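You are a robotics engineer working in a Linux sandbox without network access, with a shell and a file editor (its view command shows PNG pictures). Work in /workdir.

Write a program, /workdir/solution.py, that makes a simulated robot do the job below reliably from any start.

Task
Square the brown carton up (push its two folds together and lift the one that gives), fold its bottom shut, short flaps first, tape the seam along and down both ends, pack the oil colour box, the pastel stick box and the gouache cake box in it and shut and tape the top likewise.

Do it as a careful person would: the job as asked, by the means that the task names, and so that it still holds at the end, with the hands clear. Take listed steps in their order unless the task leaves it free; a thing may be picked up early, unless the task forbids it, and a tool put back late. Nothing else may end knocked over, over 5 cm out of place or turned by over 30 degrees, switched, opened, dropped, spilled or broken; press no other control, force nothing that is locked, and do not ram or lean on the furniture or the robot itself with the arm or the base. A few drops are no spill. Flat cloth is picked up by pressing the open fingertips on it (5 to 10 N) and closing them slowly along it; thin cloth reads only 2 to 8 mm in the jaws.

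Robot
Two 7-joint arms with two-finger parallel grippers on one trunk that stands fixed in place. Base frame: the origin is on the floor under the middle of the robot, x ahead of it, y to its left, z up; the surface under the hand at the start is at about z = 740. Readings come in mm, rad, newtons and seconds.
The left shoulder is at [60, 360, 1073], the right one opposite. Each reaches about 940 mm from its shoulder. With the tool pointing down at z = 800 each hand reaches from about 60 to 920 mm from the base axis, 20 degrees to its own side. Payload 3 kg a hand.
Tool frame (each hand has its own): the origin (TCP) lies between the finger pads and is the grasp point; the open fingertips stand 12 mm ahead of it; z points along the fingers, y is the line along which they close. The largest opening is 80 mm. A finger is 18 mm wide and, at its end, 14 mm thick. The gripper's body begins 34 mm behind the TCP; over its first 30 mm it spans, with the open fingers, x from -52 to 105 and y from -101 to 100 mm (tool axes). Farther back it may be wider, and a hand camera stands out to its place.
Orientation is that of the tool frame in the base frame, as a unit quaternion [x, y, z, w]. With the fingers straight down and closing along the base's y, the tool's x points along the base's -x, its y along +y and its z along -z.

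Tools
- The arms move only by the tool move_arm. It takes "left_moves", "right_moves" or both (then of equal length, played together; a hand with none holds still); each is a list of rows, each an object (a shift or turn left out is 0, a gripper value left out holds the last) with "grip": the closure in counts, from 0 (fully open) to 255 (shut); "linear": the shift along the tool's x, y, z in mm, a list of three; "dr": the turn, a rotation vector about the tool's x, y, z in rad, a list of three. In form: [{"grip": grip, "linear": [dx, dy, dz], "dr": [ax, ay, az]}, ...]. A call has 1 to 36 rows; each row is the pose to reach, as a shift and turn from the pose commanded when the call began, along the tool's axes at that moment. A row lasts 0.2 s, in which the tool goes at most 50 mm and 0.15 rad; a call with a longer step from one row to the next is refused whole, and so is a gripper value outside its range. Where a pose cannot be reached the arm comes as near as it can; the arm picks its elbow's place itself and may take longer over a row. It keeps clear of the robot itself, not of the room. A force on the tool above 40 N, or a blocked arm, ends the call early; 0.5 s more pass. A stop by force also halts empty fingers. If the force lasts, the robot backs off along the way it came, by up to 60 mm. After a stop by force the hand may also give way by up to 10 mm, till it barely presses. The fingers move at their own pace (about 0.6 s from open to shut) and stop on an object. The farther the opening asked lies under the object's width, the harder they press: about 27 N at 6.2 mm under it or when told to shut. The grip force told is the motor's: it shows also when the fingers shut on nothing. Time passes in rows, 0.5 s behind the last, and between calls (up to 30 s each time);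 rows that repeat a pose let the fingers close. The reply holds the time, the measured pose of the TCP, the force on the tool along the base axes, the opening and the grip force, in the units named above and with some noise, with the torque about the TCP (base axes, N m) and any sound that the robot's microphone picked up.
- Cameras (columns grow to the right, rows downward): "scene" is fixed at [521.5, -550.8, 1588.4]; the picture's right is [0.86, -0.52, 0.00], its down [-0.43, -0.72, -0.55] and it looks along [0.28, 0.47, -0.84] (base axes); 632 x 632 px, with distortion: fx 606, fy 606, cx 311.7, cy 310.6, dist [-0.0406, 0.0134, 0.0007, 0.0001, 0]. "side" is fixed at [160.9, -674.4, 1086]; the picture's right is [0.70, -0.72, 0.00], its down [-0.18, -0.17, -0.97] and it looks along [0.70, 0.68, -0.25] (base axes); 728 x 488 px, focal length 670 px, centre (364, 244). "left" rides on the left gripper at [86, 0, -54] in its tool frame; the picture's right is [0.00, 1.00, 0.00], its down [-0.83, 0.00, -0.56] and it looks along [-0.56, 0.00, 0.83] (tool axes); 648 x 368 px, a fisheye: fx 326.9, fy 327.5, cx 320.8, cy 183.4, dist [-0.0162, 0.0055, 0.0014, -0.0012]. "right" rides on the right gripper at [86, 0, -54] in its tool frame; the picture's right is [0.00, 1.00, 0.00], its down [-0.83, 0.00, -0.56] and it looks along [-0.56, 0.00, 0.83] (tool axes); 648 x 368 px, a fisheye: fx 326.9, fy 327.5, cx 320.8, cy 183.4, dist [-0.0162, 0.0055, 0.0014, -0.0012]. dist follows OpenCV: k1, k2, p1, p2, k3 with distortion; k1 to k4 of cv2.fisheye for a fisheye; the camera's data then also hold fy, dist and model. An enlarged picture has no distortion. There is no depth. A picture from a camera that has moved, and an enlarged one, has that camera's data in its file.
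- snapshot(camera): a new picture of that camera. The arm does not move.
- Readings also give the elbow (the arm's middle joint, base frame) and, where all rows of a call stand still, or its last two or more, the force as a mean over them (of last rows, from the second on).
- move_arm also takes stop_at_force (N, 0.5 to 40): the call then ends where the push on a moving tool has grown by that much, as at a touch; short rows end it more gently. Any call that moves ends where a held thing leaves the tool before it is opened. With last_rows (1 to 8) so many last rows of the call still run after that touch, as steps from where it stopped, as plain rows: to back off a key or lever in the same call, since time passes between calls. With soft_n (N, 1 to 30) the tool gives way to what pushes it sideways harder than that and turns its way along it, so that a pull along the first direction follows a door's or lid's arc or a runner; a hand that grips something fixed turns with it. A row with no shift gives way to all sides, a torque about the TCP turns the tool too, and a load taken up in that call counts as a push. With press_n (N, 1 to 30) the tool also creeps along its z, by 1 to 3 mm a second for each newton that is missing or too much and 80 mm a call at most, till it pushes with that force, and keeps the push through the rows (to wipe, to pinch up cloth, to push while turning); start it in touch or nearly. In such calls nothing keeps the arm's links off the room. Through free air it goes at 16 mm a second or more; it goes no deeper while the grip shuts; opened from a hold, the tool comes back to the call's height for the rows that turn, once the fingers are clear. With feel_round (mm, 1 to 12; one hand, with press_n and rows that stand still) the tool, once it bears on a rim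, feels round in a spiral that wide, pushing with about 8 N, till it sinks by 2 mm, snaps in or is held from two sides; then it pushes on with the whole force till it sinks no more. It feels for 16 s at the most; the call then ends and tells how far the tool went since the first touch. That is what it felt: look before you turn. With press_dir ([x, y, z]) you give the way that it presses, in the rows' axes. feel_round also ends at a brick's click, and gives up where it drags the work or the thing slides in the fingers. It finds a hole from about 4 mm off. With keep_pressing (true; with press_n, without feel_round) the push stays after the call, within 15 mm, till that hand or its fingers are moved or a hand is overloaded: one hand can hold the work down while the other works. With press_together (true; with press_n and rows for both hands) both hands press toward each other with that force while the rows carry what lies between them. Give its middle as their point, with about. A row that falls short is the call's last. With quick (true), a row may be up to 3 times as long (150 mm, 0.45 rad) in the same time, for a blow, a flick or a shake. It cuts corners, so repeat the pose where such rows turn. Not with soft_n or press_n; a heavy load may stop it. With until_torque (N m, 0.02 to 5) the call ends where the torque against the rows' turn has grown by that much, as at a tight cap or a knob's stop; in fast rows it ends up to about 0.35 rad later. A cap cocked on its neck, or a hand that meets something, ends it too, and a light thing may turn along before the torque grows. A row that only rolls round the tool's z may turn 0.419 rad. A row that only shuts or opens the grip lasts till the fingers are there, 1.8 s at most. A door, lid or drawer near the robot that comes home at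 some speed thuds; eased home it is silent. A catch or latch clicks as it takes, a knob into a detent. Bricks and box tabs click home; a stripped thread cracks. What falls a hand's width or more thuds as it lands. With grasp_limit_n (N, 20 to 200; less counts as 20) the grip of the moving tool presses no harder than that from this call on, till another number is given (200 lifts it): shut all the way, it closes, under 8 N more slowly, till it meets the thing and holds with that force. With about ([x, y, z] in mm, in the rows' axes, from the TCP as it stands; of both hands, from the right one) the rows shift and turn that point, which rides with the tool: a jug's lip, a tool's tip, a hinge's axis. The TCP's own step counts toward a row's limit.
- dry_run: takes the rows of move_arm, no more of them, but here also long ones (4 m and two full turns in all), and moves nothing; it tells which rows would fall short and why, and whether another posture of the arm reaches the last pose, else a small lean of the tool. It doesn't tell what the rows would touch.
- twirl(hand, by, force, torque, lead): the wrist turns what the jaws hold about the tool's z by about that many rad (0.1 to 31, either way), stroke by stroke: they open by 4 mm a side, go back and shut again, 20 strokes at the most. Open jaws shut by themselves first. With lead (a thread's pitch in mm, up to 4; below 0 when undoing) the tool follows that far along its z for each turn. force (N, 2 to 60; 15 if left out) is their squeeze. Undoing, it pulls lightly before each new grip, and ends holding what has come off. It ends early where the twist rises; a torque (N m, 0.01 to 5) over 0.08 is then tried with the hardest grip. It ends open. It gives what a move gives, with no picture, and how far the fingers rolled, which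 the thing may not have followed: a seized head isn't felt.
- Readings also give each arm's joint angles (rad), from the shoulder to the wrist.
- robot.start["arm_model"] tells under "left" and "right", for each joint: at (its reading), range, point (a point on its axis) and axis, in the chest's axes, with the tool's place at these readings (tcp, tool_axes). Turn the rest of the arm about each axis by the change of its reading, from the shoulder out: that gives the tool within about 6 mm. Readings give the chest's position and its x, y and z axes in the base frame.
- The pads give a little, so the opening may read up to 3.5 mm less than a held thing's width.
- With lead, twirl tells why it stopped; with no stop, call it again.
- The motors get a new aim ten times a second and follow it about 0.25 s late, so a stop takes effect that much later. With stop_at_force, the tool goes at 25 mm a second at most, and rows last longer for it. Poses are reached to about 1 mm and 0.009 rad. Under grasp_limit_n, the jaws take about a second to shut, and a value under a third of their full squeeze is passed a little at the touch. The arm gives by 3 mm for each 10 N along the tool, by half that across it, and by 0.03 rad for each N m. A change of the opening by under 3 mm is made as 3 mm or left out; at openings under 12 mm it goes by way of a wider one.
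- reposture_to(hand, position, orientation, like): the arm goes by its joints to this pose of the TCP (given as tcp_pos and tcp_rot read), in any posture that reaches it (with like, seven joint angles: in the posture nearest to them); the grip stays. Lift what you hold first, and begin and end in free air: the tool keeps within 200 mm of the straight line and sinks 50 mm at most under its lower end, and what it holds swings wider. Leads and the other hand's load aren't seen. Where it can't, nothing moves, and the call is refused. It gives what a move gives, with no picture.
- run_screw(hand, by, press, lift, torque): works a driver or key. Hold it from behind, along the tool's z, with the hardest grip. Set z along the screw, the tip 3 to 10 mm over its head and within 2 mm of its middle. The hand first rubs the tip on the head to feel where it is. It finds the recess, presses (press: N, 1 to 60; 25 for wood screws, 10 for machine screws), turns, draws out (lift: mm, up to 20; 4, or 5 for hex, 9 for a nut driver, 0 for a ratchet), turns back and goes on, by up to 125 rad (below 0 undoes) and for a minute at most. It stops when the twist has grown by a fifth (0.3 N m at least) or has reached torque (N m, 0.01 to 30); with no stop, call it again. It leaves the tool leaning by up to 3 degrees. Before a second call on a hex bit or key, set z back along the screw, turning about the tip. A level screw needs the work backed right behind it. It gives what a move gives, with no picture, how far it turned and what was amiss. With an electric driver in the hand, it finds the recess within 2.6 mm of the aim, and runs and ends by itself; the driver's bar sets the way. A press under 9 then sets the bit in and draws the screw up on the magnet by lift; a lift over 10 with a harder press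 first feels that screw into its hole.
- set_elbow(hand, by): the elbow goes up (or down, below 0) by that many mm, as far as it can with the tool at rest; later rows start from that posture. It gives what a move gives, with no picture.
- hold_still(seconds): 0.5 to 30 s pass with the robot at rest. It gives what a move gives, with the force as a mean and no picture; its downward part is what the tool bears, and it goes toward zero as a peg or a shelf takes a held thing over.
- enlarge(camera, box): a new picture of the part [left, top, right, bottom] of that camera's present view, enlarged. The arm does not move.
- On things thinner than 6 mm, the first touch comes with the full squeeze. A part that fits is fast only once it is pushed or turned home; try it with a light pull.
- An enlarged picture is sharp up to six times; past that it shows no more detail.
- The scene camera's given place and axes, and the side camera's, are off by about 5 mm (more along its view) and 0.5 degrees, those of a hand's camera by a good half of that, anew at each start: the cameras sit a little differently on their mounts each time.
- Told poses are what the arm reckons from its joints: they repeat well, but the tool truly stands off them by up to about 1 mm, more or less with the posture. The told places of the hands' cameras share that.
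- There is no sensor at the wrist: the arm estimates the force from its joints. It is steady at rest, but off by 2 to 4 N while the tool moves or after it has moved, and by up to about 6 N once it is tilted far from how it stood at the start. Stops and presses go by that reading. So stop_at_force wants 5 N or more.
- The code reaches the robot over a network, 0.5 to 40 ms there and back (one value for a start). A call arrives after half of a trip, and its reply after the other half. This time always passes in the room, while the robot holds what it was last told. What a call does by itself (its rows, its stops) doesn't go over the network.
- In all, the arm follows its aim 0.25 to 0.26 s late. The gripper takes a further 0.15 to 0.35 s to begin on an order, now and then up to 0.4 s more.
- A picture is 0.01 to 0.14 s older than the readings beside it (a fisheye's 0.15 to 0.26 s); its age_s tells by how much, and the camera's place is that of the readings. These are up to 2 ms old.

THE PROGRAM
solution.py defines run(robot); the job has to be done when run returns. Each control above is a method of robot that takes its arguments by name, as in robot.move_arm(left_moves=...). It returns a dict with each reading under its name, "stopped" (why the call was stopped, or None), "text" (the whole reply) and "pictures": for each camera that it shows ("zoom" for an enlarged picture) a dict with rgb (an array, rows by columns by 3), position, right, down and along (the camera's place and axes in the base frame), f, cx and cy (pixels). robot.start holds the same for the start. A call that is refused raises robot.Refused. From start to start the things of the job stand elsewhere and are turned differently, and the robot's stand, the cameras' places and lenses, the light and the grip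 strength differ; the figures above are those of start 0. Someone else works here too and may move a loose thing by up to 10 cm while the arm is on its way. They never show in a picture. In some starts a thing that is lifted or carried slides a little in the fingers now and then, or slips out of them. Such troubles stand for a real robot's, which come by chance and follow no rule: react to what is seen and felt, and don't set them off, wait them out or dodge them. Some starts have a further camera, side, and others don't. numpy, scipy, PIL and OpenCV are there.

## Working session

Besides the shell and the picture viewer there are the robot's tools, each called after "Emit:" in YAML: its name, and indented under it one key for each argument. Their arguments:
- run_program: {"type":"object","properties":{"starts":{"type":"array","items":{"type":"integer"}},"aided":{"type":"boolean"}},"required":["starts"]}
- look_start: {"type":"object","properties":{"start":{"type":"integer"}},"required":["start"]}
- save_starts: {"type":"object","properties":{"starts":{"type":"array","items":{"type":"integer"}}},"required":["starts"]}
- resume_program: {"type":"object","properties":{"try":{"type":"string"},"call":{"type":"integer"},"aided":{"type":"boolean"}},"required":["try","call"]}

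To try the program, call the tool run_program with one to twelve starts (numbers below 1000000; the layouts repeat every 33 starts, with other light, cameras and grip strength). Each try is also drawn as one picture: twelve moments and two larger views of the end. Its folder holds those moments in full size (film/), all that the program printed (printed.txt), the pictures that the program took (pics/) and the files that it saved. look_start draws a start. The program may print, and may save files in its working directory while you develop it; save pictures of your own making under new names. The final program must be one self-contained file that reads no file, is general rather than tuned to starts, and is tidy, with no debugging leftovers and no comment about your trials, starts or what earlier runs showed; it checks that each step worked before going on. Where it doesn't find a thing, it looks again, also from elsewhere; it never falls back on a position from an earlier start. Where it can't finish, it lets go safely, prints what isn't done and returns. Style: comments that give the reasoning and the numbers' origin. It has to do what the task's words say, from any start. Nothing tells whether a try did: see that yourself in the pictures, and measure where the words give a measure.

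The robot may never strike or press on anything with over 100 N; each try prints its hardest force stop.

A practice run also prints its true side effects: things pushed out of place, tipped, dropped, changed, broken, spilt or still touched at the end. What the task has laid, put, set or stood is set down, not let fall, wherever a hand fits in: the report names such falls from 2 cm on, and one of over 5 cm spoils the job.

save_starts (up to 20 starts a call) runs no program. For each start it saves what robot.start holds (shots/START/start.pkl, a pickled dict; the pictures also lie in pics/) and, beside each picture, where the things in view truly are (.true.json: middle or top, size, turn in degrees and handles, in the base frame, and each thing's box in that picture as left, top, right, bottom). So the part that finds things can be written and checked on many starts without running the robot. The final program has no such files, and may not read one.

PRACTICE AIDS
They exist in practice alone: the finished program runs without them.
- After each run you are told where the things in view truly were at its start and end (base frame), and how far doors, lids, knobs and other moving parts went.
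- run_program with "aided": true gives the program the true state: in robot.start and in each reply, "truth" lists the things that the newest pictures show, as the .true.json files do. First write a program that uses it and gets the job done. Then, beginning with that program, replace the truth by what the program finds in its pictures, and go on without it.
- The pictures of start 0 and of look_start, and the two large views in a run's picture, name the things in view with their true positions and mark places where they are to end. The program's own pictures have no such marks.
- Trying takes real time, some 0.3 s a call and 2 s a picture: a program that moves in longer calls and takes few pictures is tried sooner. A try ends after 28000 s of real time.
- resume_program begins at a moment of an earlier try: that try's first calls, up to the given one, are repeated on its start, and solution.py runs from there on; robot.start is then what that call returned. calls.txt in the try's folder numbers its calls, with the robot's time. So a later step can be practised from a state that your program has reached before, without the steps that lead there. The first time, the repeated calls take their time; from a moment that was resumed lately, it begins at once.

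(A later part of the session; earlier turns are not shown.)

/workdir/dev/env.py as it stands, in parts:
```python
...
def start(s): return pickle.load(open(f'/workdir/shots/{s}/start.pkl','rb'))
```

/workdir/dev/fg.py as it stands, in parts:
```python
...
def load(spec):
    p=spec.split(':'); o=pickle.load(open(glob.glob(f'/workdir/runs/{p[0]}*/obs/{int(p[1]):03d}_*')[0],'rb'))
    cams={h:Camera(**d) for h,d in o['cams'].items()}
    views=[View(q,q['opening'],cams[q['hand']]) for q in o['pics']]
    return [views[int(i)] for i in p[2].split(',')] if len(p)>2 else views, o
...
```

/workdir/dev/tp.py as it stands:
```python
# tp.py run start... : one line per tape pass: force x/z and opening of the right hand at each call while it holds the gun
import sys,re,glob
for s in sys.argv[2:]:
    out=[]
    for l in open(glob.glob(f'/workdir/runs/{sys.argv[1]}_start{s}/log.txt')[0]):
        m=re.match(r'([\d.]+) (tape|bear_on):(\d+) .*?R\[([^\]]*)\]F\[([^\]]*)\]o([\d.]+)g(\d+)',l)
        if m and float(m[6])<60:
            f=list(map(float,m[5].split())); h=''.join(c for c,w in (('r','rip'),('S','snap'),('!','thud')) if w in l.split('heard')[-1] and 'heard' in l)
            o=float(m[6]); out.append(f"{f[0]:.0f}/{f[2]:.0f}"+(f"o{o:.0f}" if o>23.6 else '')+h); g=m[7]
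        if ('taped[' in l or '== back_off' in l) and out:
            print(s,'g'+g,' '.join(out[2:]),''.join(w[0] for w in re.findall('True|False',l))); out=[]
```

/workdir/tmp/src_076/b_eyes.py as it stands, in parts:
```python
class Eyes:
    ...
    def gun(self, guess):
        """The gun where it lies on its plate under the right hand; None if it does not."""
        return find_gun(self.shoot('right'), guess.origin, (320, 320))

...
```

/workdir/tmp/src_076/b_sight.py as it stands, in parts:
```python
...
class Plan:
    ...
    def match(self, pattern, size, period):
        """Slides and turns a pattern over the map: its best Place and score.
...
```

```bash
cd /workdir; cat src/b_sight.py
```

```text
# ---------------------------------------------------------------- pictures

# Colours are (log R/G, log G/B), which light and shade leave as they are; the values are measured in white light.
BENCH_COLOUR = vec(0.13, 0.21)
HUES = {'blue': vec(-0.75, -0.6), 'red': vec(1.1, 0.22), 'green': vec(-0.7, 0.4), 'orange': vec(0.54, 1.27),
        'rim': vec(0.7, 0.65)}
BOX_HUES = dict(zip(BOXES, ('blue', 'red', 'green')))


@dataclass
class Camera:
    """What has been learnt about a hand's camera."""
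    mount: np.ndarray = field(default_factory=lambda: np.zeros(6))    # its true shift and turn, in its own axes
    cast: np.ndarray = field(default_factory=lambda: np.zeros(2))     # its colour cast


class View:
    """One picture of a hand's camera."""

    def __init__(self, picture, opening, camera):
        self.picture, self.camera = picture, camera
        self.position = np.array(picture['position'], float)
        self.axes = np.column_stack([picture[axis] for axis in ('right', 'down', 'along')])
        log = np.log(cv2.GaussianBlur(picture['rgb'].astype(np.float32), (0, 0), 0.8) + 4)
        self.light, self.colour = log.mean(axis=2), -np.diff(log, axis=2)
        layers = np.dstack([self.light, self.colour])
        self.slopes = [cv2.Sobel(layers, -1, dx, 1 - dx, scale=1 / 8) for dx in (1, 0)]
        # The fingers stand in the picture's lowest quarter, 1.4 pixels to either side for each mm of the opening.
        v, u = np.indices(self.light.shape)
        u, v = u - picture['cx'], v - picture['cy']
        self.clear = (((v < 78) | (np.abs(u) < 1.4 * opening - 8)) & (np.hypot(u, v) < 330)).astype(np.float32)
        self.clear[:2] = self.clear[-2:] = self.clear[:, :2] = self.clear[:, -2:] = 0

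    def project(self, points, mount=None):
        mount, lens = self.camera.mount if mount is None else mount, self.picture
        p = ((points - self.position) @ self.axes - mount[:3]) @ Rotation.from_rotvec(np.radians(mount[3:])).as_matrix()
        radius = np.hypot(p[..., 0], p[..., 1]) + 1e-9
        angle = np.arctan2(radius, p[..., 2])
        scale = angle * np.polyval([*lens['dist'][3::-1], 1], angle ** 2) / radius
        return p[..., :2] * scale[..., None] * (lens['f'], lens['fy']) + (lens['cx'], lens['cy'])

    @staticmethod
    def sample(image, pixels):
        return cv2.remap(image, pixels.astype(np.float32), None, cv2.INTER_LINEAR)

    def likeness(self, kind):
        """From 0 to 1, how much each pixel looks like card, like a white label, or like one of the hues."""
        colour = self.colour - self.camera.cast
        red, yellow = colour[..., 0], colour[..., 1]
        if kind == 'card':            # the two add up to 0.34 on the bench, to 0.67 on card and to more in its shade
            score = np.minimum((red + yellow - 0.42) / 0.14, np.minimum(red - 0.1, yellow - 0.6 * red) / 0.08)
        elif kind == 'white':
            score = np.minimum(0.26 - np.abs(red) - np.abs(yellow), self.light - np.median(self.light) - 0.1) / 0.1
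        else:
            hue = unit(HUES[kind])
            least = max(BENCH_COLOUR @ hue, 0) * 1.5      # the bench and the card are warm themselves
            score = (colour @ hue - 1.5 * np.abs(colour @ (-hue[1], hue[0])) - least) / 0.25
        return np.clip(score, 0, 1).astype(np.float32)


class Plan:
    """A map of a level plane, to which all views add what they see of it."""
    CELL = 3.0

    def __init__(self, views, centre, reach):
        x, y = np.meshgrid(*(c + np.arange(-r, r, self.CELL) for c, r in zip(centre, reach)), indexing='ij')
        self.points = np.dstack([x, y, np.full_like(x, centre[2])])
        self.views = [(view, view.project(self.points)) for view in views]

    def layer(self, kind):
        seen = sum(view.sample(view.clear, pixels) for view, pixels in self.views)
        return sum(view.sample(view.likeness(kind) * view.clear, pixels) for view, pixels in self.views) / np.maximum(seen, 1)

    def match(self, pattern, size, period):
        """Slides and turns a pattern over the map: its best Place and score.

        pattern(x, y) lists (kind, weight, region); the score adds up each kind's mean over its region by the weights.
        """
        cells = np.arange(-int(size / self.CELL), int(size / self.CELL) + 1) * self.CELL
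        x, y = np.meshgrid(cells, cells, indexing='ij')
        layers = {kind: self.layer(kind) for kind, _, _ in pattern(x, y)}
        best = (None, -np.inf)
        for yaw in np.arange(-period / 2, period / 2, 5.0):
            cos, sin = cos_sin(yaw)
            kernels = dict.fromkeys(layers, 0)
            for kind, weight, region in pattern(cos * x + sin * y, cos * y - sin * x):
                kernels[kind] += weight * region / region.sum()
            score = sum(cv2.filter2D(layers[kind], -1, kernels[kind], borderType=cv2.BORDER_CONSTANT) for kind in layers)
            cell = np.unravel_index(np.argmax(score), score.shape)
            if score[cell] > best[1]:
                best = (Place(self.points[cell], yaw), score[cell])
        return best


def within(x, y, length, width):
    return (np.abs(x) < length / 2) & (np.abs(y) < width / 2)


# ---------------------------------------------------------------- shapes, and fitting them to pictures

@dataclass
class Shape:
    edges: np.ndarray                                                       # pairs of points
    faces: np.ndarray = field(default_factory=lambda: np.zeros((0, 4, 3)))  # parallelograms that hide what is behind

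    def __add__(self, other):
        return Shape(np.concatenate([self.edges, other.edges]), np.concatenate([self.faces, other.faces]))

    def moved(self, origin, rotation):
        return Shape(origin + self.edges @ rotation.T, origin + self.faces @ rotation.T)

    def points(self, count):
        """That many points along each edge."""
        k = (np.arange(count)[:, None] + 0.5) / count
        return self.edges[:, None, 0] * (1 - k) + self.edges[:, None, 1] * k

    def hides(self, points, eye):
        corner, u, v = self.faces[:, 0], self.faces[:, 1] - self.faces[:, 0], self.faces[:, 3] - self.faces[:, 0]
        to_face = np.linalg.inv(np.stack([u, v, np.cross(u, v) / np.linalg.norm(np.cross(u, v), axis=1)[:, None]], 2))
        start = np.einsum('fij,fj->fi', to_face, eye - corner)
        rays = np.einsum('fij,...j->...fi', to_face, points - eye)
        crosses = start[:, 2] * (start + rays)[..., 2] < -0.5 * np.abs(start[:, 2])      # and ends 0.5 mm behind it
        hit = start[:, :2] - rays[..., :2] * (start[:, 2] / np.where(crosses, rays[..., 2], 1))[..., None]
        return (crosses & (np.abs(hit - 0.5) < 0.5).all(axis=-1)).any(axis=-1)


def sides(polygons):
    polygons = np.asarray(polygons, float)
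    return np.stack([polygons, np.roll(polygons, -1, axis=-2)], axis=-2).reshape(-1, 2, 3)


def rectangle(length, width):
    return vec((1, 1, 0), (-1, 1, 0), (-1, -1, 0), (1, -1, 0)) * vec(length, width, 0) / 2


def carton_shape(skew, upper, lower):
    """Both faces of the walls and flaps, in the axes of Standing; the flaps' angles are in its order."""
    along, across = vec(LENGTH / 2, 0, 0), rot('z', skew) @ vec(0, WIDTH / 2, 0)
    faces = []
    for middle, half, drop, top, bottom in zip((-along, along, -across, across), (across, across, along, along),
                                               (SHORT_DROP, SHORT_DROP, 0, 0), upper, lower):
        out = unit(vec(half[1], -half[0], 0))
        out *= np.sign(out @ middle)
        middle, slotted = middle + out * CARD / 2, half - 3 * unit(half)
        panels = [(middle - drop * UP, (2 * drop - WALL) * UP, half)]
        for hinge, way, (cos, sin) in ((-drop, UP, cos_sin(top)), (drop - WALL, -UP, cos_sin(bottom))):
            panels.append((middle + hinge * UP, FLAP * (cos * way - sin * out), slotted))
        for hinge, reach, side in panels:
            corners = vec(hinge - side, hinge + side, hinge + side + reach, hinge - side + reach)
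            normal = unit(np.cross(side, reach)) * CARD / 2
            faces += [corners + normal, corners - normal]
    return Shape(sides(faces), np.array(faces))


def standing_shape(values, rim):
    """The carton on end, from x, y, yaw, skew and the four upper flaps' angles."""
    lower = np.full(4, 90 if rim == RIM_UPRIGHT else 0)
    return carton_shape(values[3], values[4:8], lower).moved(vec(*values[:2], rim), rot('z', values[2]))


def sleeve_shape(values):
    """The carton on a long wall, from that wall's x, y and yaw and the angle to which it is open, 2 when flat."""
    cos, sin = cos_sin(values[3])
    shape = carton_shape(90 - values[3], np.zeros(4), np.zeros(4))
    shape = shape.moved(vec(WALL / 2, -WIDTH / 2 * cos, CARD + WIDTH / 2 * sin), np.roll(np.eye(3), 1, axis=0))
    return shape.moved(vec(*values[:2], TABLE), rot('z', values[2]))


def block(length, width, height):
    """A cuboid whose top lies about the origin."""
    top = rectangle(length, width)
    walls = np.concatenate([sides(top), sides(top)[:, ::-1] - height * UP], axis=1)
    return Shape(np.concatenate([walls[:, :2], walls[:, 1:3], walls[:, 2:]]), np.concatenate([[top], walls]))


def box_shape(values, name, floor=TABLE):
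    """A box and the label on it, which leaves a border of about 7."""
    length, width, height = BOXES[name]
    shape = block(length, width, height) + Shape(sides(rectangle(0.89 * length, 0.78 * width)))
    return shape.moved(vec(*values[:2], floor + height), rot('z', values[2]))


def gun_shape(values):
    """The outer and inner rim of the roll, and the handle."""
    shape = Shape(sides([disc(GUN_ROLL, radius, GUN_ROLL[2]) for radius in (54, 38.5)]))
    shape += block(126, 21, 36).moved(vec(-90, GUN_GRIP[1], 18), np.eye(3))
    return shape.moved(vec(*values[:2], GUN_LEVEL), rot('z', values[2]))


def disc(centre, radius, *levels):
    ring = np.column_stack([*cos_sin(np.arange(0, 360, 30)), np.zeros(12)]) * 1.023      # its chords' mean radius is 1
    return np.vstack([centre * vec(1, 1, 0) + radius * ring + z * UP for z in levels])


GUN_PARTS = {'handle': block(126, 22, 36).moved(vec(-90, GUN_GRIP[1], 18), np.eye(3)).edges.reshape(-1, 3),
             'roller': disc(GUN_ROLLER, ROLLER_RADIUS, -25, 25), 'roll': disc(GUN_ROLL, 54, -25, 25),
             'upper hub': disc(GUN_ROLL, 38, 25), 'lower hub': disc(GUN_ROLL, 38, -25),
             'plate': vec((-45, -32, -29), (-45, 19, -29), (45, 19, -29), (150, -45, -29), (140, -62, -29))}
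# How it can come to rest, as (roll, pitch): on its plate, plate up, on roller and handle, and upside down on the roll
# of tape, with the handle on the bench, propped up by something, or in the air.
GUN_RESTS = [(0, 0), (180, 0), (90, -7), (-90, -22), (-90, 10), (-90, 50)]


def gun_on_bench(roll, turn):
    """The origin of the gun when it touches the bench, turned so and with the middle of its roll over that point."""
    origin = vec(*roll[:2], 0) - turn @ (GUN_ROLL * vec(1, 1, 0))
    return vec(*origin[:2], TABLE - (np.vstack(list(GUN_PARTS.values())) @ turn[2]).min())


PIECES = 5       # each edge is looked for in so many pieces


def edge_profiles(view, shape, reach):
    """For each piece of an edge that is in sight: which it is, its normal and its length in the picture, and how
    plain an edge (0 to 1) the picture has there at each whole offset along that normal, out to `reach` pixels."""
    pixels = view.project(shape.points(PIECES * 4)).reshape(-1, 4, 2)
    run = pixels[:, 3] - pixels[:, 0]
    length = np.linalg.norm(run, axis=1) + 1e-9
    seen = (view.sample(view.clear, pixels).min(axis=1) > 0.99) & (length > 1)
    seen[seen] = ~shape.hides(shape.points(PIECES).reshape(-1, 3)[seen], view.position)
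    pieces = np.flatnonzero(seen)
    if not len(pieces):
        return pieces, np.zeros((0, 2)), np.zeros(0), np.zeros((0, 2 * reach + 1))
    normals = run[seen, ::-1] * (-1, 1) / length[seen, None]
    probes = pixels[seen][:, None] + np.arange(-reach, reach + 1)[:, None, None] * normals[:, None, None]
    along_u, along_v = (view.sample(slope, probes.reshape(len(pieces), -1, 2)).reshape(len(pieces), -1, 4, 3).mean(axis=2)
                        for slope in view.slopes)
    slope = np.linalg.norm(along_u * normals[:, :1, None] + along_v * normals[:, 1:, None], axis=2)
    return pieces, normals, length[seen], slope ** 2 / (slope ** 2 + 0.04 ** 2)     # grain makes about 0.01 a pixel


def support(views, shape, reach=1):
    """How well, from 0 to 1, the pictures bear out the shape's edges."""
    profiles = [edge_profiles(view, shape, reach)[2:] for view in views]
    return sum(length @ plain.max(axis=1) for length, plain in profiles) / (sum(length.sum() for length, _ in profiles) + 50)


def fit(views, make_shape, start, slack, reaches=(10, 7, 5, 3, 3, 2), cameras=()):
    """Moves a shape's edges onto the pictures' (Gauss-Newton, with a narrowing search for each piece's edge).

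    slack is how far each value may be off at the start. The mounts of the given cameras are fitted along with them.
    """
    count = len(start)
    start = np.concatenate([start, *(camera.mount for camera in cameras)])
    slack = np.concatenate([slack, *([2.5, 2.5, 4, 0.3, 0.3, 0.3] for _ in cameras)])
    values, nudges = start.copy(), 0.05 * np.eye(len(start))
    mounts = {id(camera): slice(count + 6 * i, count + 6 * i + 6) for i, camera in enumerate(cameras)}
    for reach in reaches:
        shape = make_shape(values[:count])
        middles = [make_shape((values + nudge)[:count]).points(PIECES).reshape(-1, 3) if nudge[:count].any()
                   else shape.points(PIECES).reshape(-1, 3) for nudge in (0 * values, *nudges)]
        rows = []
        for view in views:
            pieces, normals, length, plain = edge_profiles(view, shape, reach + 1)
            before, middle, after = plain[:, :-2], plain[:, 1:-1], plain[:, 2:]
            offsets = np.arange(-reach, reach + 1)
            peaks = middle * (middle > before) * (middle >= after) * np.exp(-(offsets / reach) ** 2)
            best = np.arange(len(pieces)), peaks.argmax(axis=1)
            offset = offsets[best[1]] + (after - before)[best] / (2 * (2 * middle - before - after)[best].clip(1e-6))
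            mount = mounts.get(id(view.camera))
            pixels = [view.project(points[pieces], None if mount is None else (values + nudge)[mount])
                      for points, nudge in zip(middles, (0 * values, *nudges))]
            slopes = np.einsum('vpi,pi->pv', np.array(pixels[1:]) - pixels[0], normals) / 0.05
            rows.append((slopes, offset.clip(-reach, reach), peaks[best] * np.minimum(length / 20, 1)))
        slopes, offset, weight = (np.concatenate(part) for part in zip(*rows))
        step = 0 * values
        for width in (reach, reach / 2, reach / 3, reach / 3):
            weighted = slopes.T * weight / (1 + ((offset - slopes @ step) / width) ** 2) ** 2
            step = np.linalg.solve(weighted @ slopes + np.diag(slack ** -2.0),
                                   weighted @ offset + (start - values) / slack ** 2)
        values = values + step
        for camera in cameras:
            camera.mount = values[mounts[id(camera)]]
    return values[:count]


def descend(misfit, start, steps, tries):
    """The values near the start with the least misfit, which is counted in pixels."""
    simplex = np.vstack([start, start + np.diag(steps)])
    return minimize(misfit, start, method='Nelder-Mead',
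                    options={'initial_simplex': simplex, 'xatol': 1.0, 'fatol': 20.0, 'maxfev': tries}).x


def match_outline(views, make_shape, start, steps):
    """Moves a shape until it covers most of what looks like card, and least else. It works from far off."""
    maps = [cv2.resize((view.likeness('card') - 0.5) * view.clear, None, fx=0.5, fy=0.5, interpolation=cv2.INTER_AREA)
            for view in views]

    def misfit(values):
        borders = Shape(sides(make_shape(values).faces[::2])).points(4).reshape(-1, 16, 3)
        total = 0.0
        for view, card in zip(views, maps):
            covered = np.zeros(card.shape, np.uint8)
            for border in view.project(borders):
                cv2.fillPoly(covered, [np.int32(border * 8)], 1, shift=4)
            total -= card[covered > 0].sum()
        return total

    return descend(misfit, start, steps, 200)


def as_values(place):
    return vec(*place.origin[:2], place.yaw)


def as_place(values, height):
    return Place(vec(*values[:2], height), values[2])


# ---------------------------------------------------------------- finding the things

def learn_cast(views):
    """The commonest colour on the bench's plane is the bench's."""
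    plan = Plan(views, vec(720, -50, TABLE), (170, 600))
    colours = np.concatenate([view.sample(view.colour, pixels)[view.sample(view.clear, pixels) > 0.99]
                              for view, pixels in plan.views])
    colour = np.percentile(colours, 30, axis=0)
    for _ in range(5):
        colour = np.median(colours[np.abs(colours - colour).max(axis=1) < 0.06], axis=0)
    return colour - BENCH_COLOUR


def find_rims(views):
    """The x of the bench's front edge and the y of its left end, from its orange edge band."""
    plan = Plan(views, vec(650, 100, TABLE), (300, 600))
    rim, x, y = plan.layer('rim'), plan.points[:, 0, 0], plan.points[0, :, 1]
    front = x[np.argmax(rim[:, y < 200].mean(axis=1))]
    left = y[np.argmax(rim[x > front + 20].mean(axis=0) * (y > 150))]
    return front, left


def find_box(views, name, centre, reach, floor=TABLE):
    """A white label in a border of the box's colour."""
    (length, width, height), hue = BOXES[name], BOX_HUES[name]

    def pattern(x, y):
        label = within(x, y, length - 14, width - 14)
        return [(hue, 1, within(x, y, length, width) & ~label), (hue, -0.7, label), ('white', 0.5, label)]

    place, score = Plan(views, vec(*centre[:2], floor + height), reach).match(pattern, 70, 180)
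    if score < 0.4:
        return None
    values = fit(views, lambda v: box_shape(v, name, floor), as_values(place), vec(4, 4, 4), (5, 4, 3, 2))
    return as_place(values, floor + height)


def find_gun(views, centre, reach):
    """An orange roll on a red hub, with a red handle beside it."""
    def pattern(x, y):
        radius = np.hypot(x, y)
        return [('orange', 0.4, (radius > 40) & (radius < 54)), ('red', 0.3, radius < 37),
                ('red', 0.3, within(x + GUN_ROLL[0] + 90, y + GUN_ROLL[1] - GUN_GRIP[1], 120, 22))]

    roll, score = Plan(views, vec(*centre[:2], GUN_LEVEL + 20), reach).match(pattern, 190, 360)
    if score < 0.65:
        return None
    start = as_values(Place(roll.at(*-GUN_ROLL), roll.yaw))
    return as_place(fit(views, gun_shape, start, vec(6, 6, 5), (8, 6, 4, 3, 2)), GUN_LEVEL)


def spot_gun(views, centre, reach):
    """Roughly where the roll of a fallen gun is and which way the gun points, from the view that shows it best."""
    def pattern(x, y):
        return [('orange', 0.4, np.hypot(x, y) < 60), ('red', 0.8, within(x + 130, y, 100, 30)),
                ('red', -0.4, within(x + 130, y, 100, 110))]

    return max((Plan([view], vec(*centre[:2], GUN_LEVEL + 10), reach).match(pattern, 190, 360) for view in views),
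               key=lambda found: found[1])[0]


def find_fallen_gun(views, guess):
    """Paints the gun into the pictures in each way that it can rest, and keeps what covers most red and orange.

    The result is the Place of its roll, its turn within that, and the share of the painting that the pictures bear out.
    """
    maps = [(np.dstack([np.full_like(view.clear, 0.5), view.likeness('red'), view.likeness('orange')]) - 0.5)
            * view.clear[..., None] for view in views]

    def resting(values, roll):
        return rot('y', values[3] if abs(roll) == 90 else 0) @ rot('x', roll)

    def cover(values, roll):
        turn = rot('z', values[2]) @ resting(values, roll)
        origin = gun_on_bench(values, turn)
        total = area = 0.0
        for view, colours in zip(views, maps):
            layers = [('handle', 1), ('roller', 2), ('roll', 2)]
            layers += [('upper hub', 1)] if (view.position - origin) @ turn[:, 2] > 0 else [('lower hub', 1), ('plate', 0)]
            canvas = np.zeros(view.clear.shape, np.uint8)
            for part, colour in layers:
                pixels = view.project(origin + GUN_PARTS[part] @ turn.T)
                cv2.fillConvexPoly(canvas, cv2.convexHull(np.int32(pixels * 16)), colour, shift=4)
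            rows, columns = np.nonzero(canvas)
            total += colours[rows, columns, canvas[rows, columns]].sum()
            area += view.clear[rows, columns].sum()
        return total, area

    results = []
    for roll, pitch in GUN_RESTS:
        values = np.r_[as_values(guess), pitch]
        for steps in (vec(25, 25, 12, 3), vec(-8, -8, -5, 8)):
            values = descend(lambda v: -cover(v, roll)[0], values, steps, 120)
        results.append((cover(values, roll), values, roll))
    (total, area), values, roll = max(results, key=lambda result: result[0])
    return as_place(values, TABLE), resting(values, roll), (total + area / 2) / (area + 500)


def find_flat(views):
    """The flat carton, as the values of sleeve_shape. The slots between its flaps tell which way round it lies."""
    def pattern(x, y):
        inside = within(x, y, *FLAT_SIZE)
        return [('card', 1, inside), ('card', -0.5, within(x, y, FLAT_SIZE[0] + 40, FLAT_SIZE[1] + 40) & ~inside)]

    place, score = Plan(views, vec(720, -120, TABLE + 9), (380, 540)).match(pattern, 250, 180)
    if score < 0.55:
        return None
    ways = [Place(place.origin, place.yaw + turn) for turn in (0, 180)]
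    fits = [fit(views, sleeve_shape, vec(*way.at(0, WIDTH / 2)[:2], wrap(way.yaw), 2), vec(8, 8, 4, 0.05)) for way in ways]
    return min(fits, key=lambda values: slot_brightness(views, values))


def slot_brightness(views, values):
    wall = as_place(values, TABLE + 11)
    slots = np.array([[wall.at(x, LENGTH / 2 - WIDTH + y) for y in np.arange(-6, 6.5)] for x in (-110, -90, -70, 70, 90, 110)])
    total = 0.0
    for view in views:
        pixels = view.project(slots)
        light = view.sample(view.light, pixels)[view.sample(view.clear, pixels).min(axis=1) > 0.99]
        total += (light.min(axis=1) - light.max(axis=1)).sum()
    return total


def find_sleeve(views, guess):
    """The opened carton on its long wall, as the values of sleeve_shape."""
    starts = [guess] + [match_outline(views, sleeve_shape, vec(*guess[:3], angle), vec(20, 20, 8, 10)) for angle in (5, 35, 70)]
    fits = [fit(views, sleeve_shape, start, vec(10, 10, 5, 6)) for start in starts]
    return max(fits, key=lambda values: support(views, sleeve_shape(values)))


def find_shut(views, guess):
    """The carton on end with its upper flaps down, and its support; none if the dark inside shows between them."""
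    def shape(values):
        return standing_shape(np.r_[values, 0, 90, 90, 90, 90], guess.origin[2])

    starts = as_values(guess), match_outline(views, shape, as_values(guess), vec(20, 20, 8))
    values = max((fit(views, shape, start, vec(10, 10, 5)) for start in starts), key=lambda v: support(views, shape(v)))
    carton = Standing(vec(*values[:2], guess.origin[2]), values[2], 0.0, np.full(4, 90.0))
    spots = np.array([[carton.at(x, y, CARD / 2) for x in (0, 10, 20)] for y in (-55, -45, -35, 35, 45, 55)])
    even = all(np.ptp(np.median(view.sample(view.light, view.project(spots)), axis=1)) < 0.4 for view in views)
    return carton, even * support(views, shape(values))


def find_standing(views, guess):
    """The carton on end, and its support."""
    rim, flaps = guess.origin[2], np.array(guess.flaps, float)
    if flaps.min() == 90:
        carton, score = find_shut(views, guess)
        if score:
            return carton, score
        flaps = vec(60, 60, 45, 45)       # as they spring back

    def shape(values):
        return standing_shape(values, rim)

    def settle(start):
        values = fit(views, shape, np.r_[start, flaps], vec(10, 10, 5, 5, 2, 2, 2, 2), (10, 7, 5))
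        for index in (6, 7, 4, 5):        # a flap may stand anywhere, so it is swung through its whole range
            tries = [np.where(np.arange(8) == index, angle, values) for angle in np.arange(-44, 90, 4.0)]
            values = max(tries, key=lambda v: support(views, shape(v), 2) - 3e-4 * abs(v[index] - flaps[index - 4]))
        values = fit(views, shape, values, vec(5, 5, 3, 3, 4, 4, 4, 4), (6, 4, 3, 2))
        return values, support(views, shape(values))

    start = np.r_[as_values(guess), guess.skew]
    rough = match_outline(views, lambda v: shape(np.r_[v, flaps]), start, vec(20, 20, 8, 8))
    values, score = max(map(settle, (start, rough)), key=lambda result: result[1])
    return Standing(vec(*values[:2], rim), values[2], values[3], values[4:]), score


def shows_tape(view, carton, stations):
    """For each (x, z) on the shut carton's middle line, whether it is redder than the card beside it.

    Tape adds 0.07 to log R/G where it glares and 0.25 where it does not.
    """
    across = rot('z', carton.skew)[:, 1]
    points = np.array([[carton.at(*(vec(x, 0, z) + y * across)) for y in (-12, -7, 7, 12, -52, -42, 42, 52)]
                       for x, z in stations])
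    pixels = view.project(points)
    red = view.sample(view.colour, pixels)[..., 0]
    return (red[:, :4].mean(axis=1) - np.median(red[:, 4:], axis=1) > 0.045) & (view.sample(view.clear, pixels).min(axis=1) > 0.99)


def calibrate(views, flat, gun, boxes):
    """Fits the cameras' mounts so that all views agree on the things, whose sizes are known."""
    def scene(values):
        shape = sleeve_shape(np.r_[values[:3], 2]) + gun_shape(values[3:6])
        for name, box in zip(boxes, values[6:].reshape(-1, 3)):
            shape += box_shape(box, name)
        return shape

    start = np.concatenate([flat[:3], *map(as_values, (gun, *boxes.values()))])
    cameras = list({id(view.camera): view.camera for view in views}.values())
    fit(views, scene, start, np.full(len(start), 5.0), (6, 5, 4, 3, 3, 2, 2), cameras)
```

```bash
cd /workdir; python3 dev/tp.py 076 233 240 250 252 253 255 256 259 260 261 262 | cut -c1-190; echo; python3 dev/tp.py 075 201 202 204 205 208 210 211 213 214 | cut -c1-190
```

```text
233 g21 2/-7 2/2r 4/2r 2/-7r 0/-5 1/-6 -5/-6r -4/-6r 0/-7 -2/-6S 3/-6 1/-4 TTF
233 g21 2/-7 3/-0r 3/2 3/4r 2/-6r 2/-5 1/-5 -5/-6r -6/-6 -2/-4r 1/-6 -2/-6 -8/-0 2/-7 2/-6S TTT
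233 g21 1/-7 3/3r 3/4r 2/-6r 2/-6 1/-6 -5/-6r -2/-5rS 0/-6 -1/-6S 2/-6 1/-6 TTF
233 g21 1/-6 2/2r 3/3r 2/-6r 2/-7 2/-6 -6/-5r -4/-4rS -1/-7 -2/-5S 2/-6 1/-5 TTT
240 g37 1/-6 8/-7 1/-4r 0/-5 1/2r 1/4 4/6r 1/-6r 4/-4 1/-6 -10/-4r -6/-4r 0/-6 -2/-4S 2/-6 1/-4 TTT
240 g38 2/-6 7/-5r 3/-4rS 3/3 2/5r 2/-5r 0/-4 2/-4 -2/-3r -5/-4 -5/-4rS -3/-5 -4/-4S 2/-6 2/-7 TTT
250 g25 5/-6 6/0 7/4 7/2 
250 g25 5/-5 6/5 8/3 
250 g26 6/-5 7/5 6/2 
250 g25 5/-6 7/3 7/3 
250 g25 4/-5 6/5 6/3 
250 g25 4/-6 6/6 7/3 
250 g25 6/-6 7/5 7/7 
250 g25 5/-5 5/4 7/2 
252 g26  
252 g37 2/-2 8/-1 2/-2r 2/0r 2/5 3/7r 1/-2r 2/-2 1/-2 -5/-1r -3/-0r -1/-2 -5/-1S 3/-2 2/-2 TTT
252 g36 2/-1 10/-2r 2/-2rS 1/1r 2/6 4/6r 2/-1r 1/-0 1/-1 -5/-1r -3/0rS -2/-2 -2/-0S 2/-1 1/-2 TTT
253 g30 4/-6 4/6 5/6 
255 g21  
256 g44 -5/-11 3/-10 -5/-10r -5/0r -4/0r -6/-10r -6/-9 -6/-10 -8/-10r -13/-9 -10/-9r -8/-10 -10/-10S -6/-10 -5/-9 TTT
256 g44 -6/-9 1/-9r -5/-9rS -6/-0r -4/-2r -5/-12r -5/-8 -4/-9 -14/-11r -13/-8rS -10/-10 -10/-10S -6/-10 -6/-10 TTT
259 g24 1/-0 2/10 3/13 
259 g24 1/-1 1/11 2/11 
259 g24 0/-0 2/9 2/10 
259 g24 -0/-3 0/11 3/10r 2/-1r 1/2 2/1 -5/-1r -2/-0r 2/-1 -2/-1S 1/-0 1/0 TTF
259 g24 -0/-1 2/8r 4/8r 1/-2r 0/-0 2/-0 -7/-1r -3/1r 1/-1 -2/-1S 2/0 0/0 TTT
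259 g24 0/-2 2/11r 3/8r 2/-1r -1/-1 1/1 -1/1 -6/1r -3/2rS -2/-2 -2/-2S 1/-1 -0/0 TTF
259 g24 1/-0 0/9 2/9 1/-2 -0/-2 0/-0 -3/-1 -5/0 -7/-1 -5/-1 -3/-2 -9/2 1/0 1/-0 FTT
259 g24 -0/-2 1/9 2/8 1/-1 2/-1 0/-0 -5/-1 -8/1 -3/1 -3/-3 -11/-0 1/-0 0/-0 FTT
259 g24 0/-2 1/8 1/8 1/-1 1/-1 2/-1 -3/-2 -7/-1 -4/-0 -2/-2 -7/1 1/-1 -1/0 FTT
260 g40 -0/-6 4/-7 3/-7 2/-6 2/-6 3/-7 3/-6 14/-6o36 
260 g40 -0/-6 7/-7 1/-8r 1/-6 0/-7 1/-2r 1/1 1/3r -1/-8r -0/-8 -1/-7 -6/-8r -9/-7 -5/-5r -3/-6 -5/-9S -0/-7 -0/-7 TTT
260 g31  
260 g40 0/-8 7/-7r 1/-7rS 1/-5 0/-4 1/2r 1/-0r 0/-9r -0/-7 -0/-6 -11/-6r -6/-8rS -2/-8 -6/-6S 2/-6 -0/-7 TTT
261 g38 -0/-6 8/-5 1/-5r 0/1r 1/4 2/4r 1/-7r 0/-4 -0/-4 -7/-6r -5/-3r -2/-6 -6/-5S 2/-5 2/-4 TTT
261 g38 0/-5 9/-6r 1/-5rS 1/2 1/4 4/6r 2/-6r 1/-5 1/-4 -4/-6r -6/-6 -4/-2rS -2/-6 -3/-7S 2/-3 2/-4 TTT
262 g26 -2/-3 -1/8r 1/9r -1/-4r -1/-2 -1/-3 -7/-3r -9/-3 -6/-2r -3/-4 -6/-2S -2/-2 -2/-4 TFF
262 g26 -2/-2 0/1 0/5r -0/5r -0/-3r -0/-2 -0/-3 -10/-2r -8/-3r -1/-2 -3/-4S 1/-2 -0/-3 TTT
262 g26 -1/-3 -1/2r -1/7 -0/5r -1/-3r -1/-3 -2/-3 -9/-4r -8/-2rS -3/-5 -5/-5S -1/-3 -1/-3 TTF
262 g26 -1/-3 -2/0 -2/4r -1/6 0/5r -1/-3r -1/-4 -1/-2 -10/-2r -8/-2rS -3/-3 -4/-4S -2/-3 -2/-2 TTT

201 g38 -3/-2 5/-4 -2/-4r -3/5r 0/6r -2/-3r -1/-2 -2/-2 -7/-3r -10/-2 -7/-0r -5/-3 -6/-3S -2/-2 -3/-3 TTT
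201 g38 -2/-4 4/-3r -2/-4rS -3/11r 0/11r -1/-4r -1/-3 -1/-2 -11/-3r -7/-1rS -4/-3 -7/-4S -1/-4 -3/-3 TTT
202 g27 -1/-5 -0/1r 0/5 2/2r 0/-6r 1/-5 1/-5 -4/-5r -8/-4 -6/-3r -3/-6 -4/-4S -0/-5 -0/-3 TTF
202 g27 2/-6 2/1r 1/4r 2/-5r 1/-4 -1/-6 -8/-4r -5/-5r -1/-4 -2/-6S -1/-5 -0/-4 TTT
202 g27 -1/-3 -0/4r 2/7r -0/-4r -0/-4 1/-3 -4/-4r -7/-4 -4/-4rS -2/-4 -2/-6S 1/-4 -0/-4 TTF
202 g28 -2/-5 0/-2r 2/-1 4/1 4/2 4/3 3/14o30r -3/-5r 1/-4 2/-4 -9/-4r -4/-1rS 0/-4r -10/-1 1/-4 -1/-3S TTT
204 g34 2/-8 6/-6 -1/-8r -1/-1r 3/-1r -1/-8r 2/-8 -1/-7 -3/-7 -7/-8r -5/-6r -1/-8 -4/-9S 1/-6 -0/-7 TTT
204 g34 -2/-8 6/-10r -1/-7rS 1/-0r -0/2 0/3r -0/-10r -2/-5 -1/-5 -8/-7r -6/-8rS -4/-9 -9/-7S 1/-6 -1/-7 TTT
205 g33 3/-6 3/-2r 3/3 4/2r 2/-7r 3/-7 3/-8 -1/-7 -4/-6r -0/-8r 1/-8 -0/-6S 2/-8 2/-7 TTF
205 g33 3/-7 3/-5 5/-2r 5/-3 6/-5 8/-3 5/18o32r 2/10o32r 1/-7r -3/-6r -9/-6r -10/-6o24 -6/-6o24r -4/-5 -12/-1 2/-8 2/-8S TTT
205 g33 2/-8 3/-0r 4/1r 2/-7r 2/-7 2/-7 -0/-6r -4/-7 -3/-7rS -0/-8 -2/-7S 3/-7 2/-6 TTF
205 g33 2/-9 2/-6 3/-1r 3/-0r 2/-8r 2/-7 2/-7 -4/-8r -8/-7 -4/-6rS -1/-8 -2/-8S 2/-9 2/-8 TTT
208 g27 -1/-6 1/11r 0/7 2/7r 0/-6r 0/-5 -2/-6r -8/-6 -7/-6o24 -7/-5o24 -7/-6o24r -7/-4o24 -13/2o24 -20/9o24 1/-6 -0/-6S TTF
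208 g27 -1/-6 -0/3r 1/2r 1/-7r -1/-5 -0/-6 -4/-7r -8/-6 -5/-4r -1/-7 -3/-7S 0/-5 -0/-5 TTT
208 g27 -1/-7 2/-0r 3/-1 3/-0 4/0 3/2 3/14o32r 2/6o31r -1/-7r -1/-5 -9/-5r -6/-5rS -1/-6 -8/-3 0/-6 -1/-7S TTF
208 g28 -1/-6 0/2r 2/4r 0/-7r 1/-6 -0/-6 -6/-7r -8/-6 -7/-5rS -3/-7 -5/-5S -0/-6 -0/-6 TTT
210 g38 4/-3 11/-4 2/-4r 4/-3 4/4r 5/4r 3/-4r 4/-4 3/-5 -7/-4r -4/-4r 1/-4 -2/-3S 5/-4 4/-3 TTT
210 g38 2/-3 9/-4r 4/-5rS 3/-1 4/3r 5/3r 3/-5r 4/-4 5/-4 -5/-3r -4/-2rS 1/-4 0/-4S 3/-5 4/-4 TTT
211 g23 1/-6 3/-2r 3/3 2/4r 1/-6r 1/-7 2/-6 -4/-6r -3/-7r -0/-8 -1/-8S 3/-6 2/-5 TTF
211 g23 2/-7 2/-2r 2/2 2/1r 1/-7r 1/-7 1/-6 -6/-7r -4/-6r 0/-6 -2/-8S 2/-6 2/-7 TTT
211 g23 2/-8 2/2r 4/2r 1/-8r 3/-7 2/-7 1/-7 -3/-7r -6/-7 -4/-6rS 0/-7 -2/-7S 2/-6 1/-7 TTF
211 g23 1/-8 2/2 2/1 1/-7 3/-6 0/-6 -2/-8 -6/-6 -2/-6 -2/-7 -8/-4 2/-7 1/-7 FTT
211 g24 2/-8 2/-2r 2/1 3/3r 2/-7r 1/-7 2/-7 -1/-8 -4/-8r -5/-6 -3/-6rS 0/-7 -0/-8S 2/-8 2/-8 TTT
213 g25 3/-4 3/1r 4/6 5/6r 4/-3r 3/-3 4/-3 -3/-2r -1/-3r 3/-4 1/-3S 3/-4 3/-4 TTF
213 g25 4/-3 4/-4 4/3r 4/5 4/8r 4/-4r 3/-4 3/-2 -5/-3r -1/-5r 2/-4 1/-3S 4/-4 2/-4 TTT
213 g25 4/-4 4/-2r 6/2 6/2 7/4 6/15o30r 1/-6r 3/-4 2/-3 -6/-3r -2/-3rS 3/-4 -3/-2 -8/2 3/-4 3/-2S TTF
213 g25 3/-4 2/-4 3/-2r 6/-1 7/-1 6/2 4/13o34 4/5o35rS -0/-1r -2/4 3/2 2/1 3/1 2/4o30r -17/13o35r -28/20o35r 4/10o36r 2/-3rS FTT
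213 g25 2/-4 3/-1r 6/-1 6/0 7/2 7/4 5/14o33 5/4o35S 2/-3 -1/-3 -5/-3o24 -6/-4o24 -5/-2o25 -10/3o25 -10/2o24 -14/6o25 -12/7o26 -18/13o26 2/-3 3/-3 FTT
213 g25 3/-4 2/-3 4/2r 5/2 6/2 7/1 4/13o34 5/3o35rS 3/-3rS -2/-3r -5/-3o24r -5/-3o24 -5/-3o25 -10/4o25rS -8/2o24 -13/6o24 -13/8o24 -17/14o25 2/-4 2/-3S TTT
214 g23 4/-5 2/2r 2/3r 2/-5r 3/-4 3/-3 -3/-4r -4/-4 -6/-4r 1/-4 -2/-3S 2/-3 1/-1 TTF
214 g23 2/-4 4/4r 4/5r 4/-4r 2/-2 1/-4 -6/-3r -2/-4r -0/-5 -3/-3S 4/-4 2/-5 TTT
214 g23 2/-6 5/4r 4/4r 2/-3r 4/-4 2/-2 -1/-4 -4/-4r -3/-4rS -1/-6 -0/-3S 1/-4 3/-5 TTF
214 g22 2/-3 6/-0r 7/0 7/4 7/4 7/5 5/11o34 5/1o34rS 2/-3r -2/-3 -7/-3o24r -6/-3o24 -6/-3o25 -8/2o25rS -7/-2o24 -12/3o25 -17/9o25 2/-3o25 2/-4S TTT
```

```bash
cd /workdir; python3 - <<'E'
import pickle,glob,json
f=sorted(glob.glob('runs/076_start250/obs/*gun.pkl'))[0]
d=pickle.load(open(f,'rb'))
print(d['truth'].keys())
print(d['truth'].get('red tape gun'))
for k,v in d['truth'].items():
    if 'tape' in k: print(k,v)
E
dev/lg 076:250 "tape:|bear_on|grasp_gun|gun\[" 200 200 | head -30
```

```text
dict_keys(['brown carton', 'oil colour box', 'brown carton inside', 'pastel stick box', 'gouache cake box', 'brown carton right bottom flap', 'brown carton right wall', 'brown carton back bottom flap', 'brown carton front bottom flap', 'brown carton back wall', 'brown carton right top flap', 'brown carton left bottom flap', 'brown carton back top flap', 'brown carton front top flap', 'red tape gun', 'brown carton left wall'])
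{'name': 'red tape gun', 'centre': [754.0, -466.0, 769.0], 'size': [307.0, 125.0, 58.0], 'yaw': 10.0, 'tilt': 0, 'foot_top_z': [740.0, 798.0], 'handles': [[665.0, -499.0, 769.0]]}
red tape gun {'name': 'red tape gun', 'centre': [754.0, -466.0, 769.0], 'size': [307.0, 125.0, 58.0], 'yaw': 10.0, 'tilt': 0, 'foot_top_z': [740.0, 798.0], 'handles': [[665.0, -499.0, 769.0]]}
296.4 tape:1606 R[601.8 -188.2 1166.7]F[0.9 0.5 0.6]o79.6g0m73 C[676 20 864] y175.0 t90 phi87 b 90 90 90 90 t 0 0 1 1
298.1 tape:1606 R[500.7 -381. 1100.2]F[0.9 0.4 0.7]o79.6g0m41 C[676 19 864] y175.0 t90 phi87 b 90 90 90 90 t 0 0 2 1
300.5 grasp_gun:1534 R[717.9 -483.6 960.1]F[-1. -1.5 1.1]o43.6g0m73 C[676 19 864] y175.0 t90 phi87 b 90 90 90 90 t 0 nan 2 1
 # 19 gun[1] [754.7 -462.9 8.9] ERR [0.7 3.1 -1.1]
304.0 grasp_gun:1539 R[720.6 -486.7 814.5]F[-0.5 -0.4 1.1]o43.6g0m60 C[677 19 864] y175.0 t90 phi87 b 90 90 90 90 t 0 nan 1 1
306.3 grasp_gun:1541 R[719.2 -486.2 769.1]F[0.9 -1.1 1.1]o43.6g0m55 C[677 19 864] y175.0 t90 phi87 b 90 90 90 90 t 0 nan 1 1
307.9 grasp_gun:1542 R[718.8 -486.1 769.5]F[0.7 -1.6 0.8]o22.0g25m55 C[677 19 864] y175.0 t90 phi87 b 90 90 90 90 t 0 nan 1 1
312.6 tape:1609 R[776.2 -415.5 864.6]F[3.7 3.5 -3.5]o23.1g25m46 C[677 19 864] y175.0 t90 phi87 b 90 90 90 90 t 0 nan 2 1
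315.3 tape:1611 R[613.1 -283.8 901.1]F[5.2 2.8 -4.9]o23.1g25m53 C[677 19 864] y175.0 t90 phi87 b 90 90 90 90 t 0 nan 2 0
320.0 tape:1619 R[789.3 -74.2 1118.]F[5.1 3.5 -5.7]o22.2g25m52 C[677 19 864] y175.0 t90 phi87 b 90 90 90 90 t 0 nan 1 1
321.3 tape:1621 R[790.4 -74.3 1104.]F[6.2 3.2 0.]o22.2g25m51 C[677 19 864] y175.0 t90 phi87 b 90 90 90 90 t 0 nan 1 1
322.0 tape:1621 R[790.4 -74.4 1103.9]F[7.1 3.2 3.5]o22.2g25m51 C[677 19 864] y175.0 t90 phi87 b 90 90 90 90 t 0 nan 1 1
325.5 tape:1622 R[675.7 -62.9 1103.7]F[6.9 3.2 1.6]o22.0g25m66 C[677 19 864] y175.0 t90 phi87 b 90 90 90 90 t 0 nan 1 1
364.4 tape:1606 R[606.2 -193.5 1170.7]F[0. -0.1 0.1]o79.9g0m74 C[676 20 864] y175.0 t90 phi87 b 90 90 90 90 t 0 0 1 1
366.9 tape:1606 R[503.1 -382.1 1103.]F[0.3 -0.4 0.1]o79.9g0m42 C[676 20 864] y175.0 t90 phi87 b 90 90 90 90 t 0 0 1 1
370.0 grasp_gun:1534 R[715.9 -484.4 959.5]F[0.9 0.6 -0.2]o44.0g0m73 C[676 20 864] y175.0 t90 phi87 b 90 90 90 90 t 0 nan 1 1
 # 22 gun[1] [756.1 -454.5 4.9] ERR [1.1 2.5 -1.1]
373.5 grasp_gun:1539 R[718.8 -475.3 814.]F[-0.8 -0.4 1.1]o44.0g0m60 C[676 20 864] y175.0 t90 phi87 b 90 90 90 90 t 0 nan 1 1
375.8 grasp_gun:1541 R[718.2 -475.3 769.3]F[-0.1 -1.1 1.9]o44.0g0m55 C[676 20 864] y175.0 t90 phi87 b 90 90 90 90 t 0 nan 1 1
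376.9 grasp_gun:1542 R[717.8 -475.5 769.8]F[-0.7 -1. 1.8]o22.0g25m55 C[676 20 864] y175.0 t90 phi87 b 90 90 90 90 t 0 nan 1 1
381.6 tape:1609 R[775.6 -415.5 863.9]F[4.7 2.3 -4.5]o22.0g25m44 C[676 20 864] y175.0 t90 phi87 b 90 90 90 90 t 0 nan 1 1
384.2 tape:1611 R[609.5 -281. 900.6]F[4.8 3.2 -5.1]o22.0g25m51 C[676 20 864] y175.0 t90 phi87 b 90 90 90 90 t 0 nan 1 1
388.1 tape:1619 R[789.9 -73. 1115.3]F[5.3 2.3 -5.1]o22.0g25m51 C[677 20 864] y175.0 t90 phi87 b 90 90 90 90 t 0 nan 1 1
389.4 tape:1621 R[792. -71.6 1105.8]F[5.9 3.7 4.7]o22.0g25m50 C[677 20 864] y175.0 t90 phi87 b 90 90 90 90 t 0 nan 1 1
393.0 tape:1622 R[676.6 -58.6 1104.2]F[7.6 3.7 2.8]o22.0g25m64 C[677 20 864] y175.0 t90 phi87 b 90 90 90 90 t 0 nan 1 1
433.7 tape:1606 R[604.2 -188.9 1166.7]F[-0.3 -0.1 -0.5]o80.1g0m74 C[676 20 864] y175.0 t90 phi87 b 90 90 90 90 t 0 0 2 1
436.2 tape:1606 R[502. -377.5 1100.5]F[-0.5 0.2 1.7]o80.1g0m41 C[676 20 864] y175.0 t90 phi87 b 90 90 90 90 t 0 0 2 1
439.2 grasp_gun:1534 R[716.3 -482.4 958.7]F[-0.2 -0.9 0.9]o44.0g0m73 C[676 19 864] y175.0 t90 phi87 b 90 90 90 90 t 0 nan 2 1
 # 25 gun[1] [754. -459.6 6.2] ERR [1. 3.4 -0.8]
442.5 grasp_gun:1539 R[716.8 -480.8 815.2]F[0.3 -0.2 1.]o44.0g0m60 C[676 20 864] y175.0 t90 phi87 b 90 90 90 90 t 0 nan 2 1
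```

```bash
cd /workdir; cat > dev/tq.py <<'E'
# tq.py run start... : nominal roller place (true carton axes) at the presses on top, push, and rips
import sys,re,glob,numpy as np
def fl(s): return np.array(list(map(float,s.split())))
for s in sys.argv[2:]:
    out=[]
    for l in open(glob.glob(f'/workdir/runs/{sys.argv[1]}_start{s}/log.txt')[0]):
        m=re.match(r'([\d.]+) (tape|bear_on):(\d+) .*?R\[([^\]]*)\]F\[([^\]]*)\]o([\d.]+)g(\d+)m-?\d+ C\[([^\]]*)\] y(-?[\d.]+)',l)
        if m and float(m[6])<60:
            p,f,C,yaw=fl(m[4]),fl(m[5]),fl(m[8])+.5,float(m[9]); a=np.radians((yaw+90)%180-90)
            ex,ey=np.array([np.cos(a),np.sin(a)]),np.array([-np.sin(a),np.cos(a)])
            d=p[:2]-C[:2]; y=d@ey; y-=75*np.sign(y); x=d@ex-33.5; z=p[2]-179.5-12-(C[2]+48+1.8)
            h=''.join(c for c,w in (('r','rip'),('S','snap')) if 'heard' in l and w in l.split('heard')[-1])
            if abs(y)<25 and -40<x<110 and -25<z<20: out.append(f"({x:.0f},{y:.0f},{z:.0f})F{f[2]:.0f}{h}")
            g=m[7]
        if ('taped[' in l or '== back_off' in l) and out:
            print(s,'g'+g,' '.join(out),''.join(w[0] for w in re.findall('True|False',l))); out=[]
E
python3 dev/tq.py 076 233 250 253 259 262;  python3 dev/tq.py 075 202 205 208 211 213 214
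```

```text
233 g21 (89,-7,12)F-7 (90,-6,-1)F2r (-26,-7,-1)F2r TTF
233 g21 (98,-3,13)F-7 (100,-3,-1)F-0r (100,-3,-1)F2 (-16,-2,-1)F4r TTT
233 g21 (92,-4,10)F-7 (94,-4,-1)F3r (-23,-2,-0)F4r TTF
233 g21 (93,-4,11)F-6 (96,-4,-1)F2r (-20,-4,-1)F3r TTT
250 g25 (86,-9,12)F-6 (87,-9,-2)F0 (87,-9,-2)F4 (-28,-7,-2)F2 
250 g25 (87,-8,10)F-5 (89,-7,0)F5 (-28,-4,-2)F3 
250 g26 (89,-8,8)F-5 (90,-8,-2)F5 (-26,-5,-4)F2 
250 g25 (87,-9,11)F-6 (89,-9,1)F3 (-27,-6,0)F3 
250 g25 (86,-11,12)F-5 (88,-10,2)F5 (-28,-6,2)F3 
250 g25 (88,-8,10)F-6 (91,-7,-1)F6 (-26,-4,-1)F3 
250 g25 (86,-10,12)F-6 (88,-10,2)F5 (-28,-5,1)F7 
250 g25 (86,-8,9)F-5 (87,-7,-2)F4 (-29,-4,-4)F2 
253 g30 (92,-5,9)F-6 (94,-4,-2)F6 (-23,-4,-2)F6 
259 g24 (84,-8,10)F-0 (86,-7,0)F10 (-30,-5,-0)F13 
259 g24 (87,-7,10)F-1 (89,-8,-1)F11 (-27,-5,-1)F11 
259 g24 (86,-7,11)F-0 (87,-7,0)F9 (-29,-6,-0)F10 
259 g24 (88,-4,10)F-3 (90,-5,0)F11 (-27,-4,0)F10r TTF
259 g24 (99,-5,12)F-1 (101,-4,1)F8r (-15,-1,1)F8r TTT
259 g24 (89,-1,10)F-2 (91,-0,-1)F11r (-25,0,-1)F8r TTF
259 g24 (93,-5,8)F-0 (95,-4,-2)F9 (-21,-4,-2)F9 FTT
259 g24 (94,-4,10)F-2 (95,-3,-1)F9 (-20,-4,-1)F8 FTT
259 g24 (93,-2,10)F-2 (95,-2,-2)F8 (-21,-2,-2)F8 FTT
262 g26 (88,-5,9)F-3 (90,-5,-2)F8r (-25,-5,-2)F9r TFF
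262 g26 (100,-4,12)F-2 (103,-4,-2)F1 (102,-4,-2)F5r (-13,-3,-2)F5r TTT
262 g26 (92,-3,12)F-3 (94,-2,-3)F2r (94,-2,-3)F7 (-21,-3,-3)F5r TTF
262 g26 (99,-7,13)F-3 (101,-7,-2)F0 (101,-7,-2)F4r (101,-7,-2)F6 (-16,-6,-2)F5r TTT
202 g27 (102,-9,12)F-5 (104,-9,-2)F1r (104,-9,-2)F5 (-25,-7,-2)F2r TTF
202 g27 (110,-1,12)F-6 (-17,-1,-2)F4r TTT
202 g27 (102,-1,10)F-3 (103,-0,-2)F4r (-25,-1,-2)F7r TTF
202 g28 (-16,-4,-2)F14r TTT
205 g33 (101,-5,12)F-6 (102,-6,-2)F-2r (102,-6,-2)F3 (-27,-5,-3)F2r TTF
205 g33 (-12,-1,-2)F18r TTT
205 g33 (104,-1,10)F-8 (106,-1,-4)F-0r (-24,-2,-4)F1r TTF
205 g33 (107,-7,12)F-9 (109,-7,-3)F-6 (109,-7,-3)F-1r (-21,-7,-3)F-0r TTT
208 g27 (103,-4,10)F-6 (105,-5,2)F11r (105,-5,2)F7 (-24,-4,2)F7r TTF
208 g27 (109,-1,11)F-6 (-19,0,-1)F2r TTT
208 g27 (108,-1,8)F-7 (-18,1,-2)F14r TTF
208 g28 (108,-3,10)F-6 (109,-3,-3)F2r (-20,-3,-2)F4r TTT
211 g23 (102,-7,11)F-6 (104,-6,-3)F-2r (104,-6,-3)F3 (-25,-4,-2)F4r TTF
211 g23 (-16,-2,-2)F1r TTT
211 g23 (102,-4,10)F-8 (104,-4,-2)F2r (-25,-2,-2)F2r TTF
211 g23 (106,-7,12)F-8 (108,-6,-0)F2 (-21,-5,-1)F1 FTT
211 g24 (104,-6,12)F-8 (105,-7,-2)F-2r (105,-7,-2)F1 (-23,-6,-2)F3r TTT
213 g25 (101,-7,12)F-4 (103,-7,-2)F1r (103,-8,-2)F6 (-26,-6,-2)F6r TTF
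213 g25 (109,-3,12)F-3 (-19,-2,-4)F8r TTT
213 g25 (108,-2,10)F-4 (109,-1,-4)F-2r (-19,-1,-1)F15r TTF
213 g25 (-15,-5,-5)F13 FTT
213 g25 (-16,-4,-5)F14 FTT
213 g25 (-15,-5,-5)F13 TTT
214 g23 (100,-10,12)F-5 (101,-9,-2)F2r (-28,-9,-2)F3r TTF
214 g23 (-14,-3,-2)F5r TTT
214 g23 (103,-4,10)F-6 (105,-5,-2)F4r (-24,-4,-2)F4r TTF
214 g22 (-16,-6,-4)F11 TTT
```

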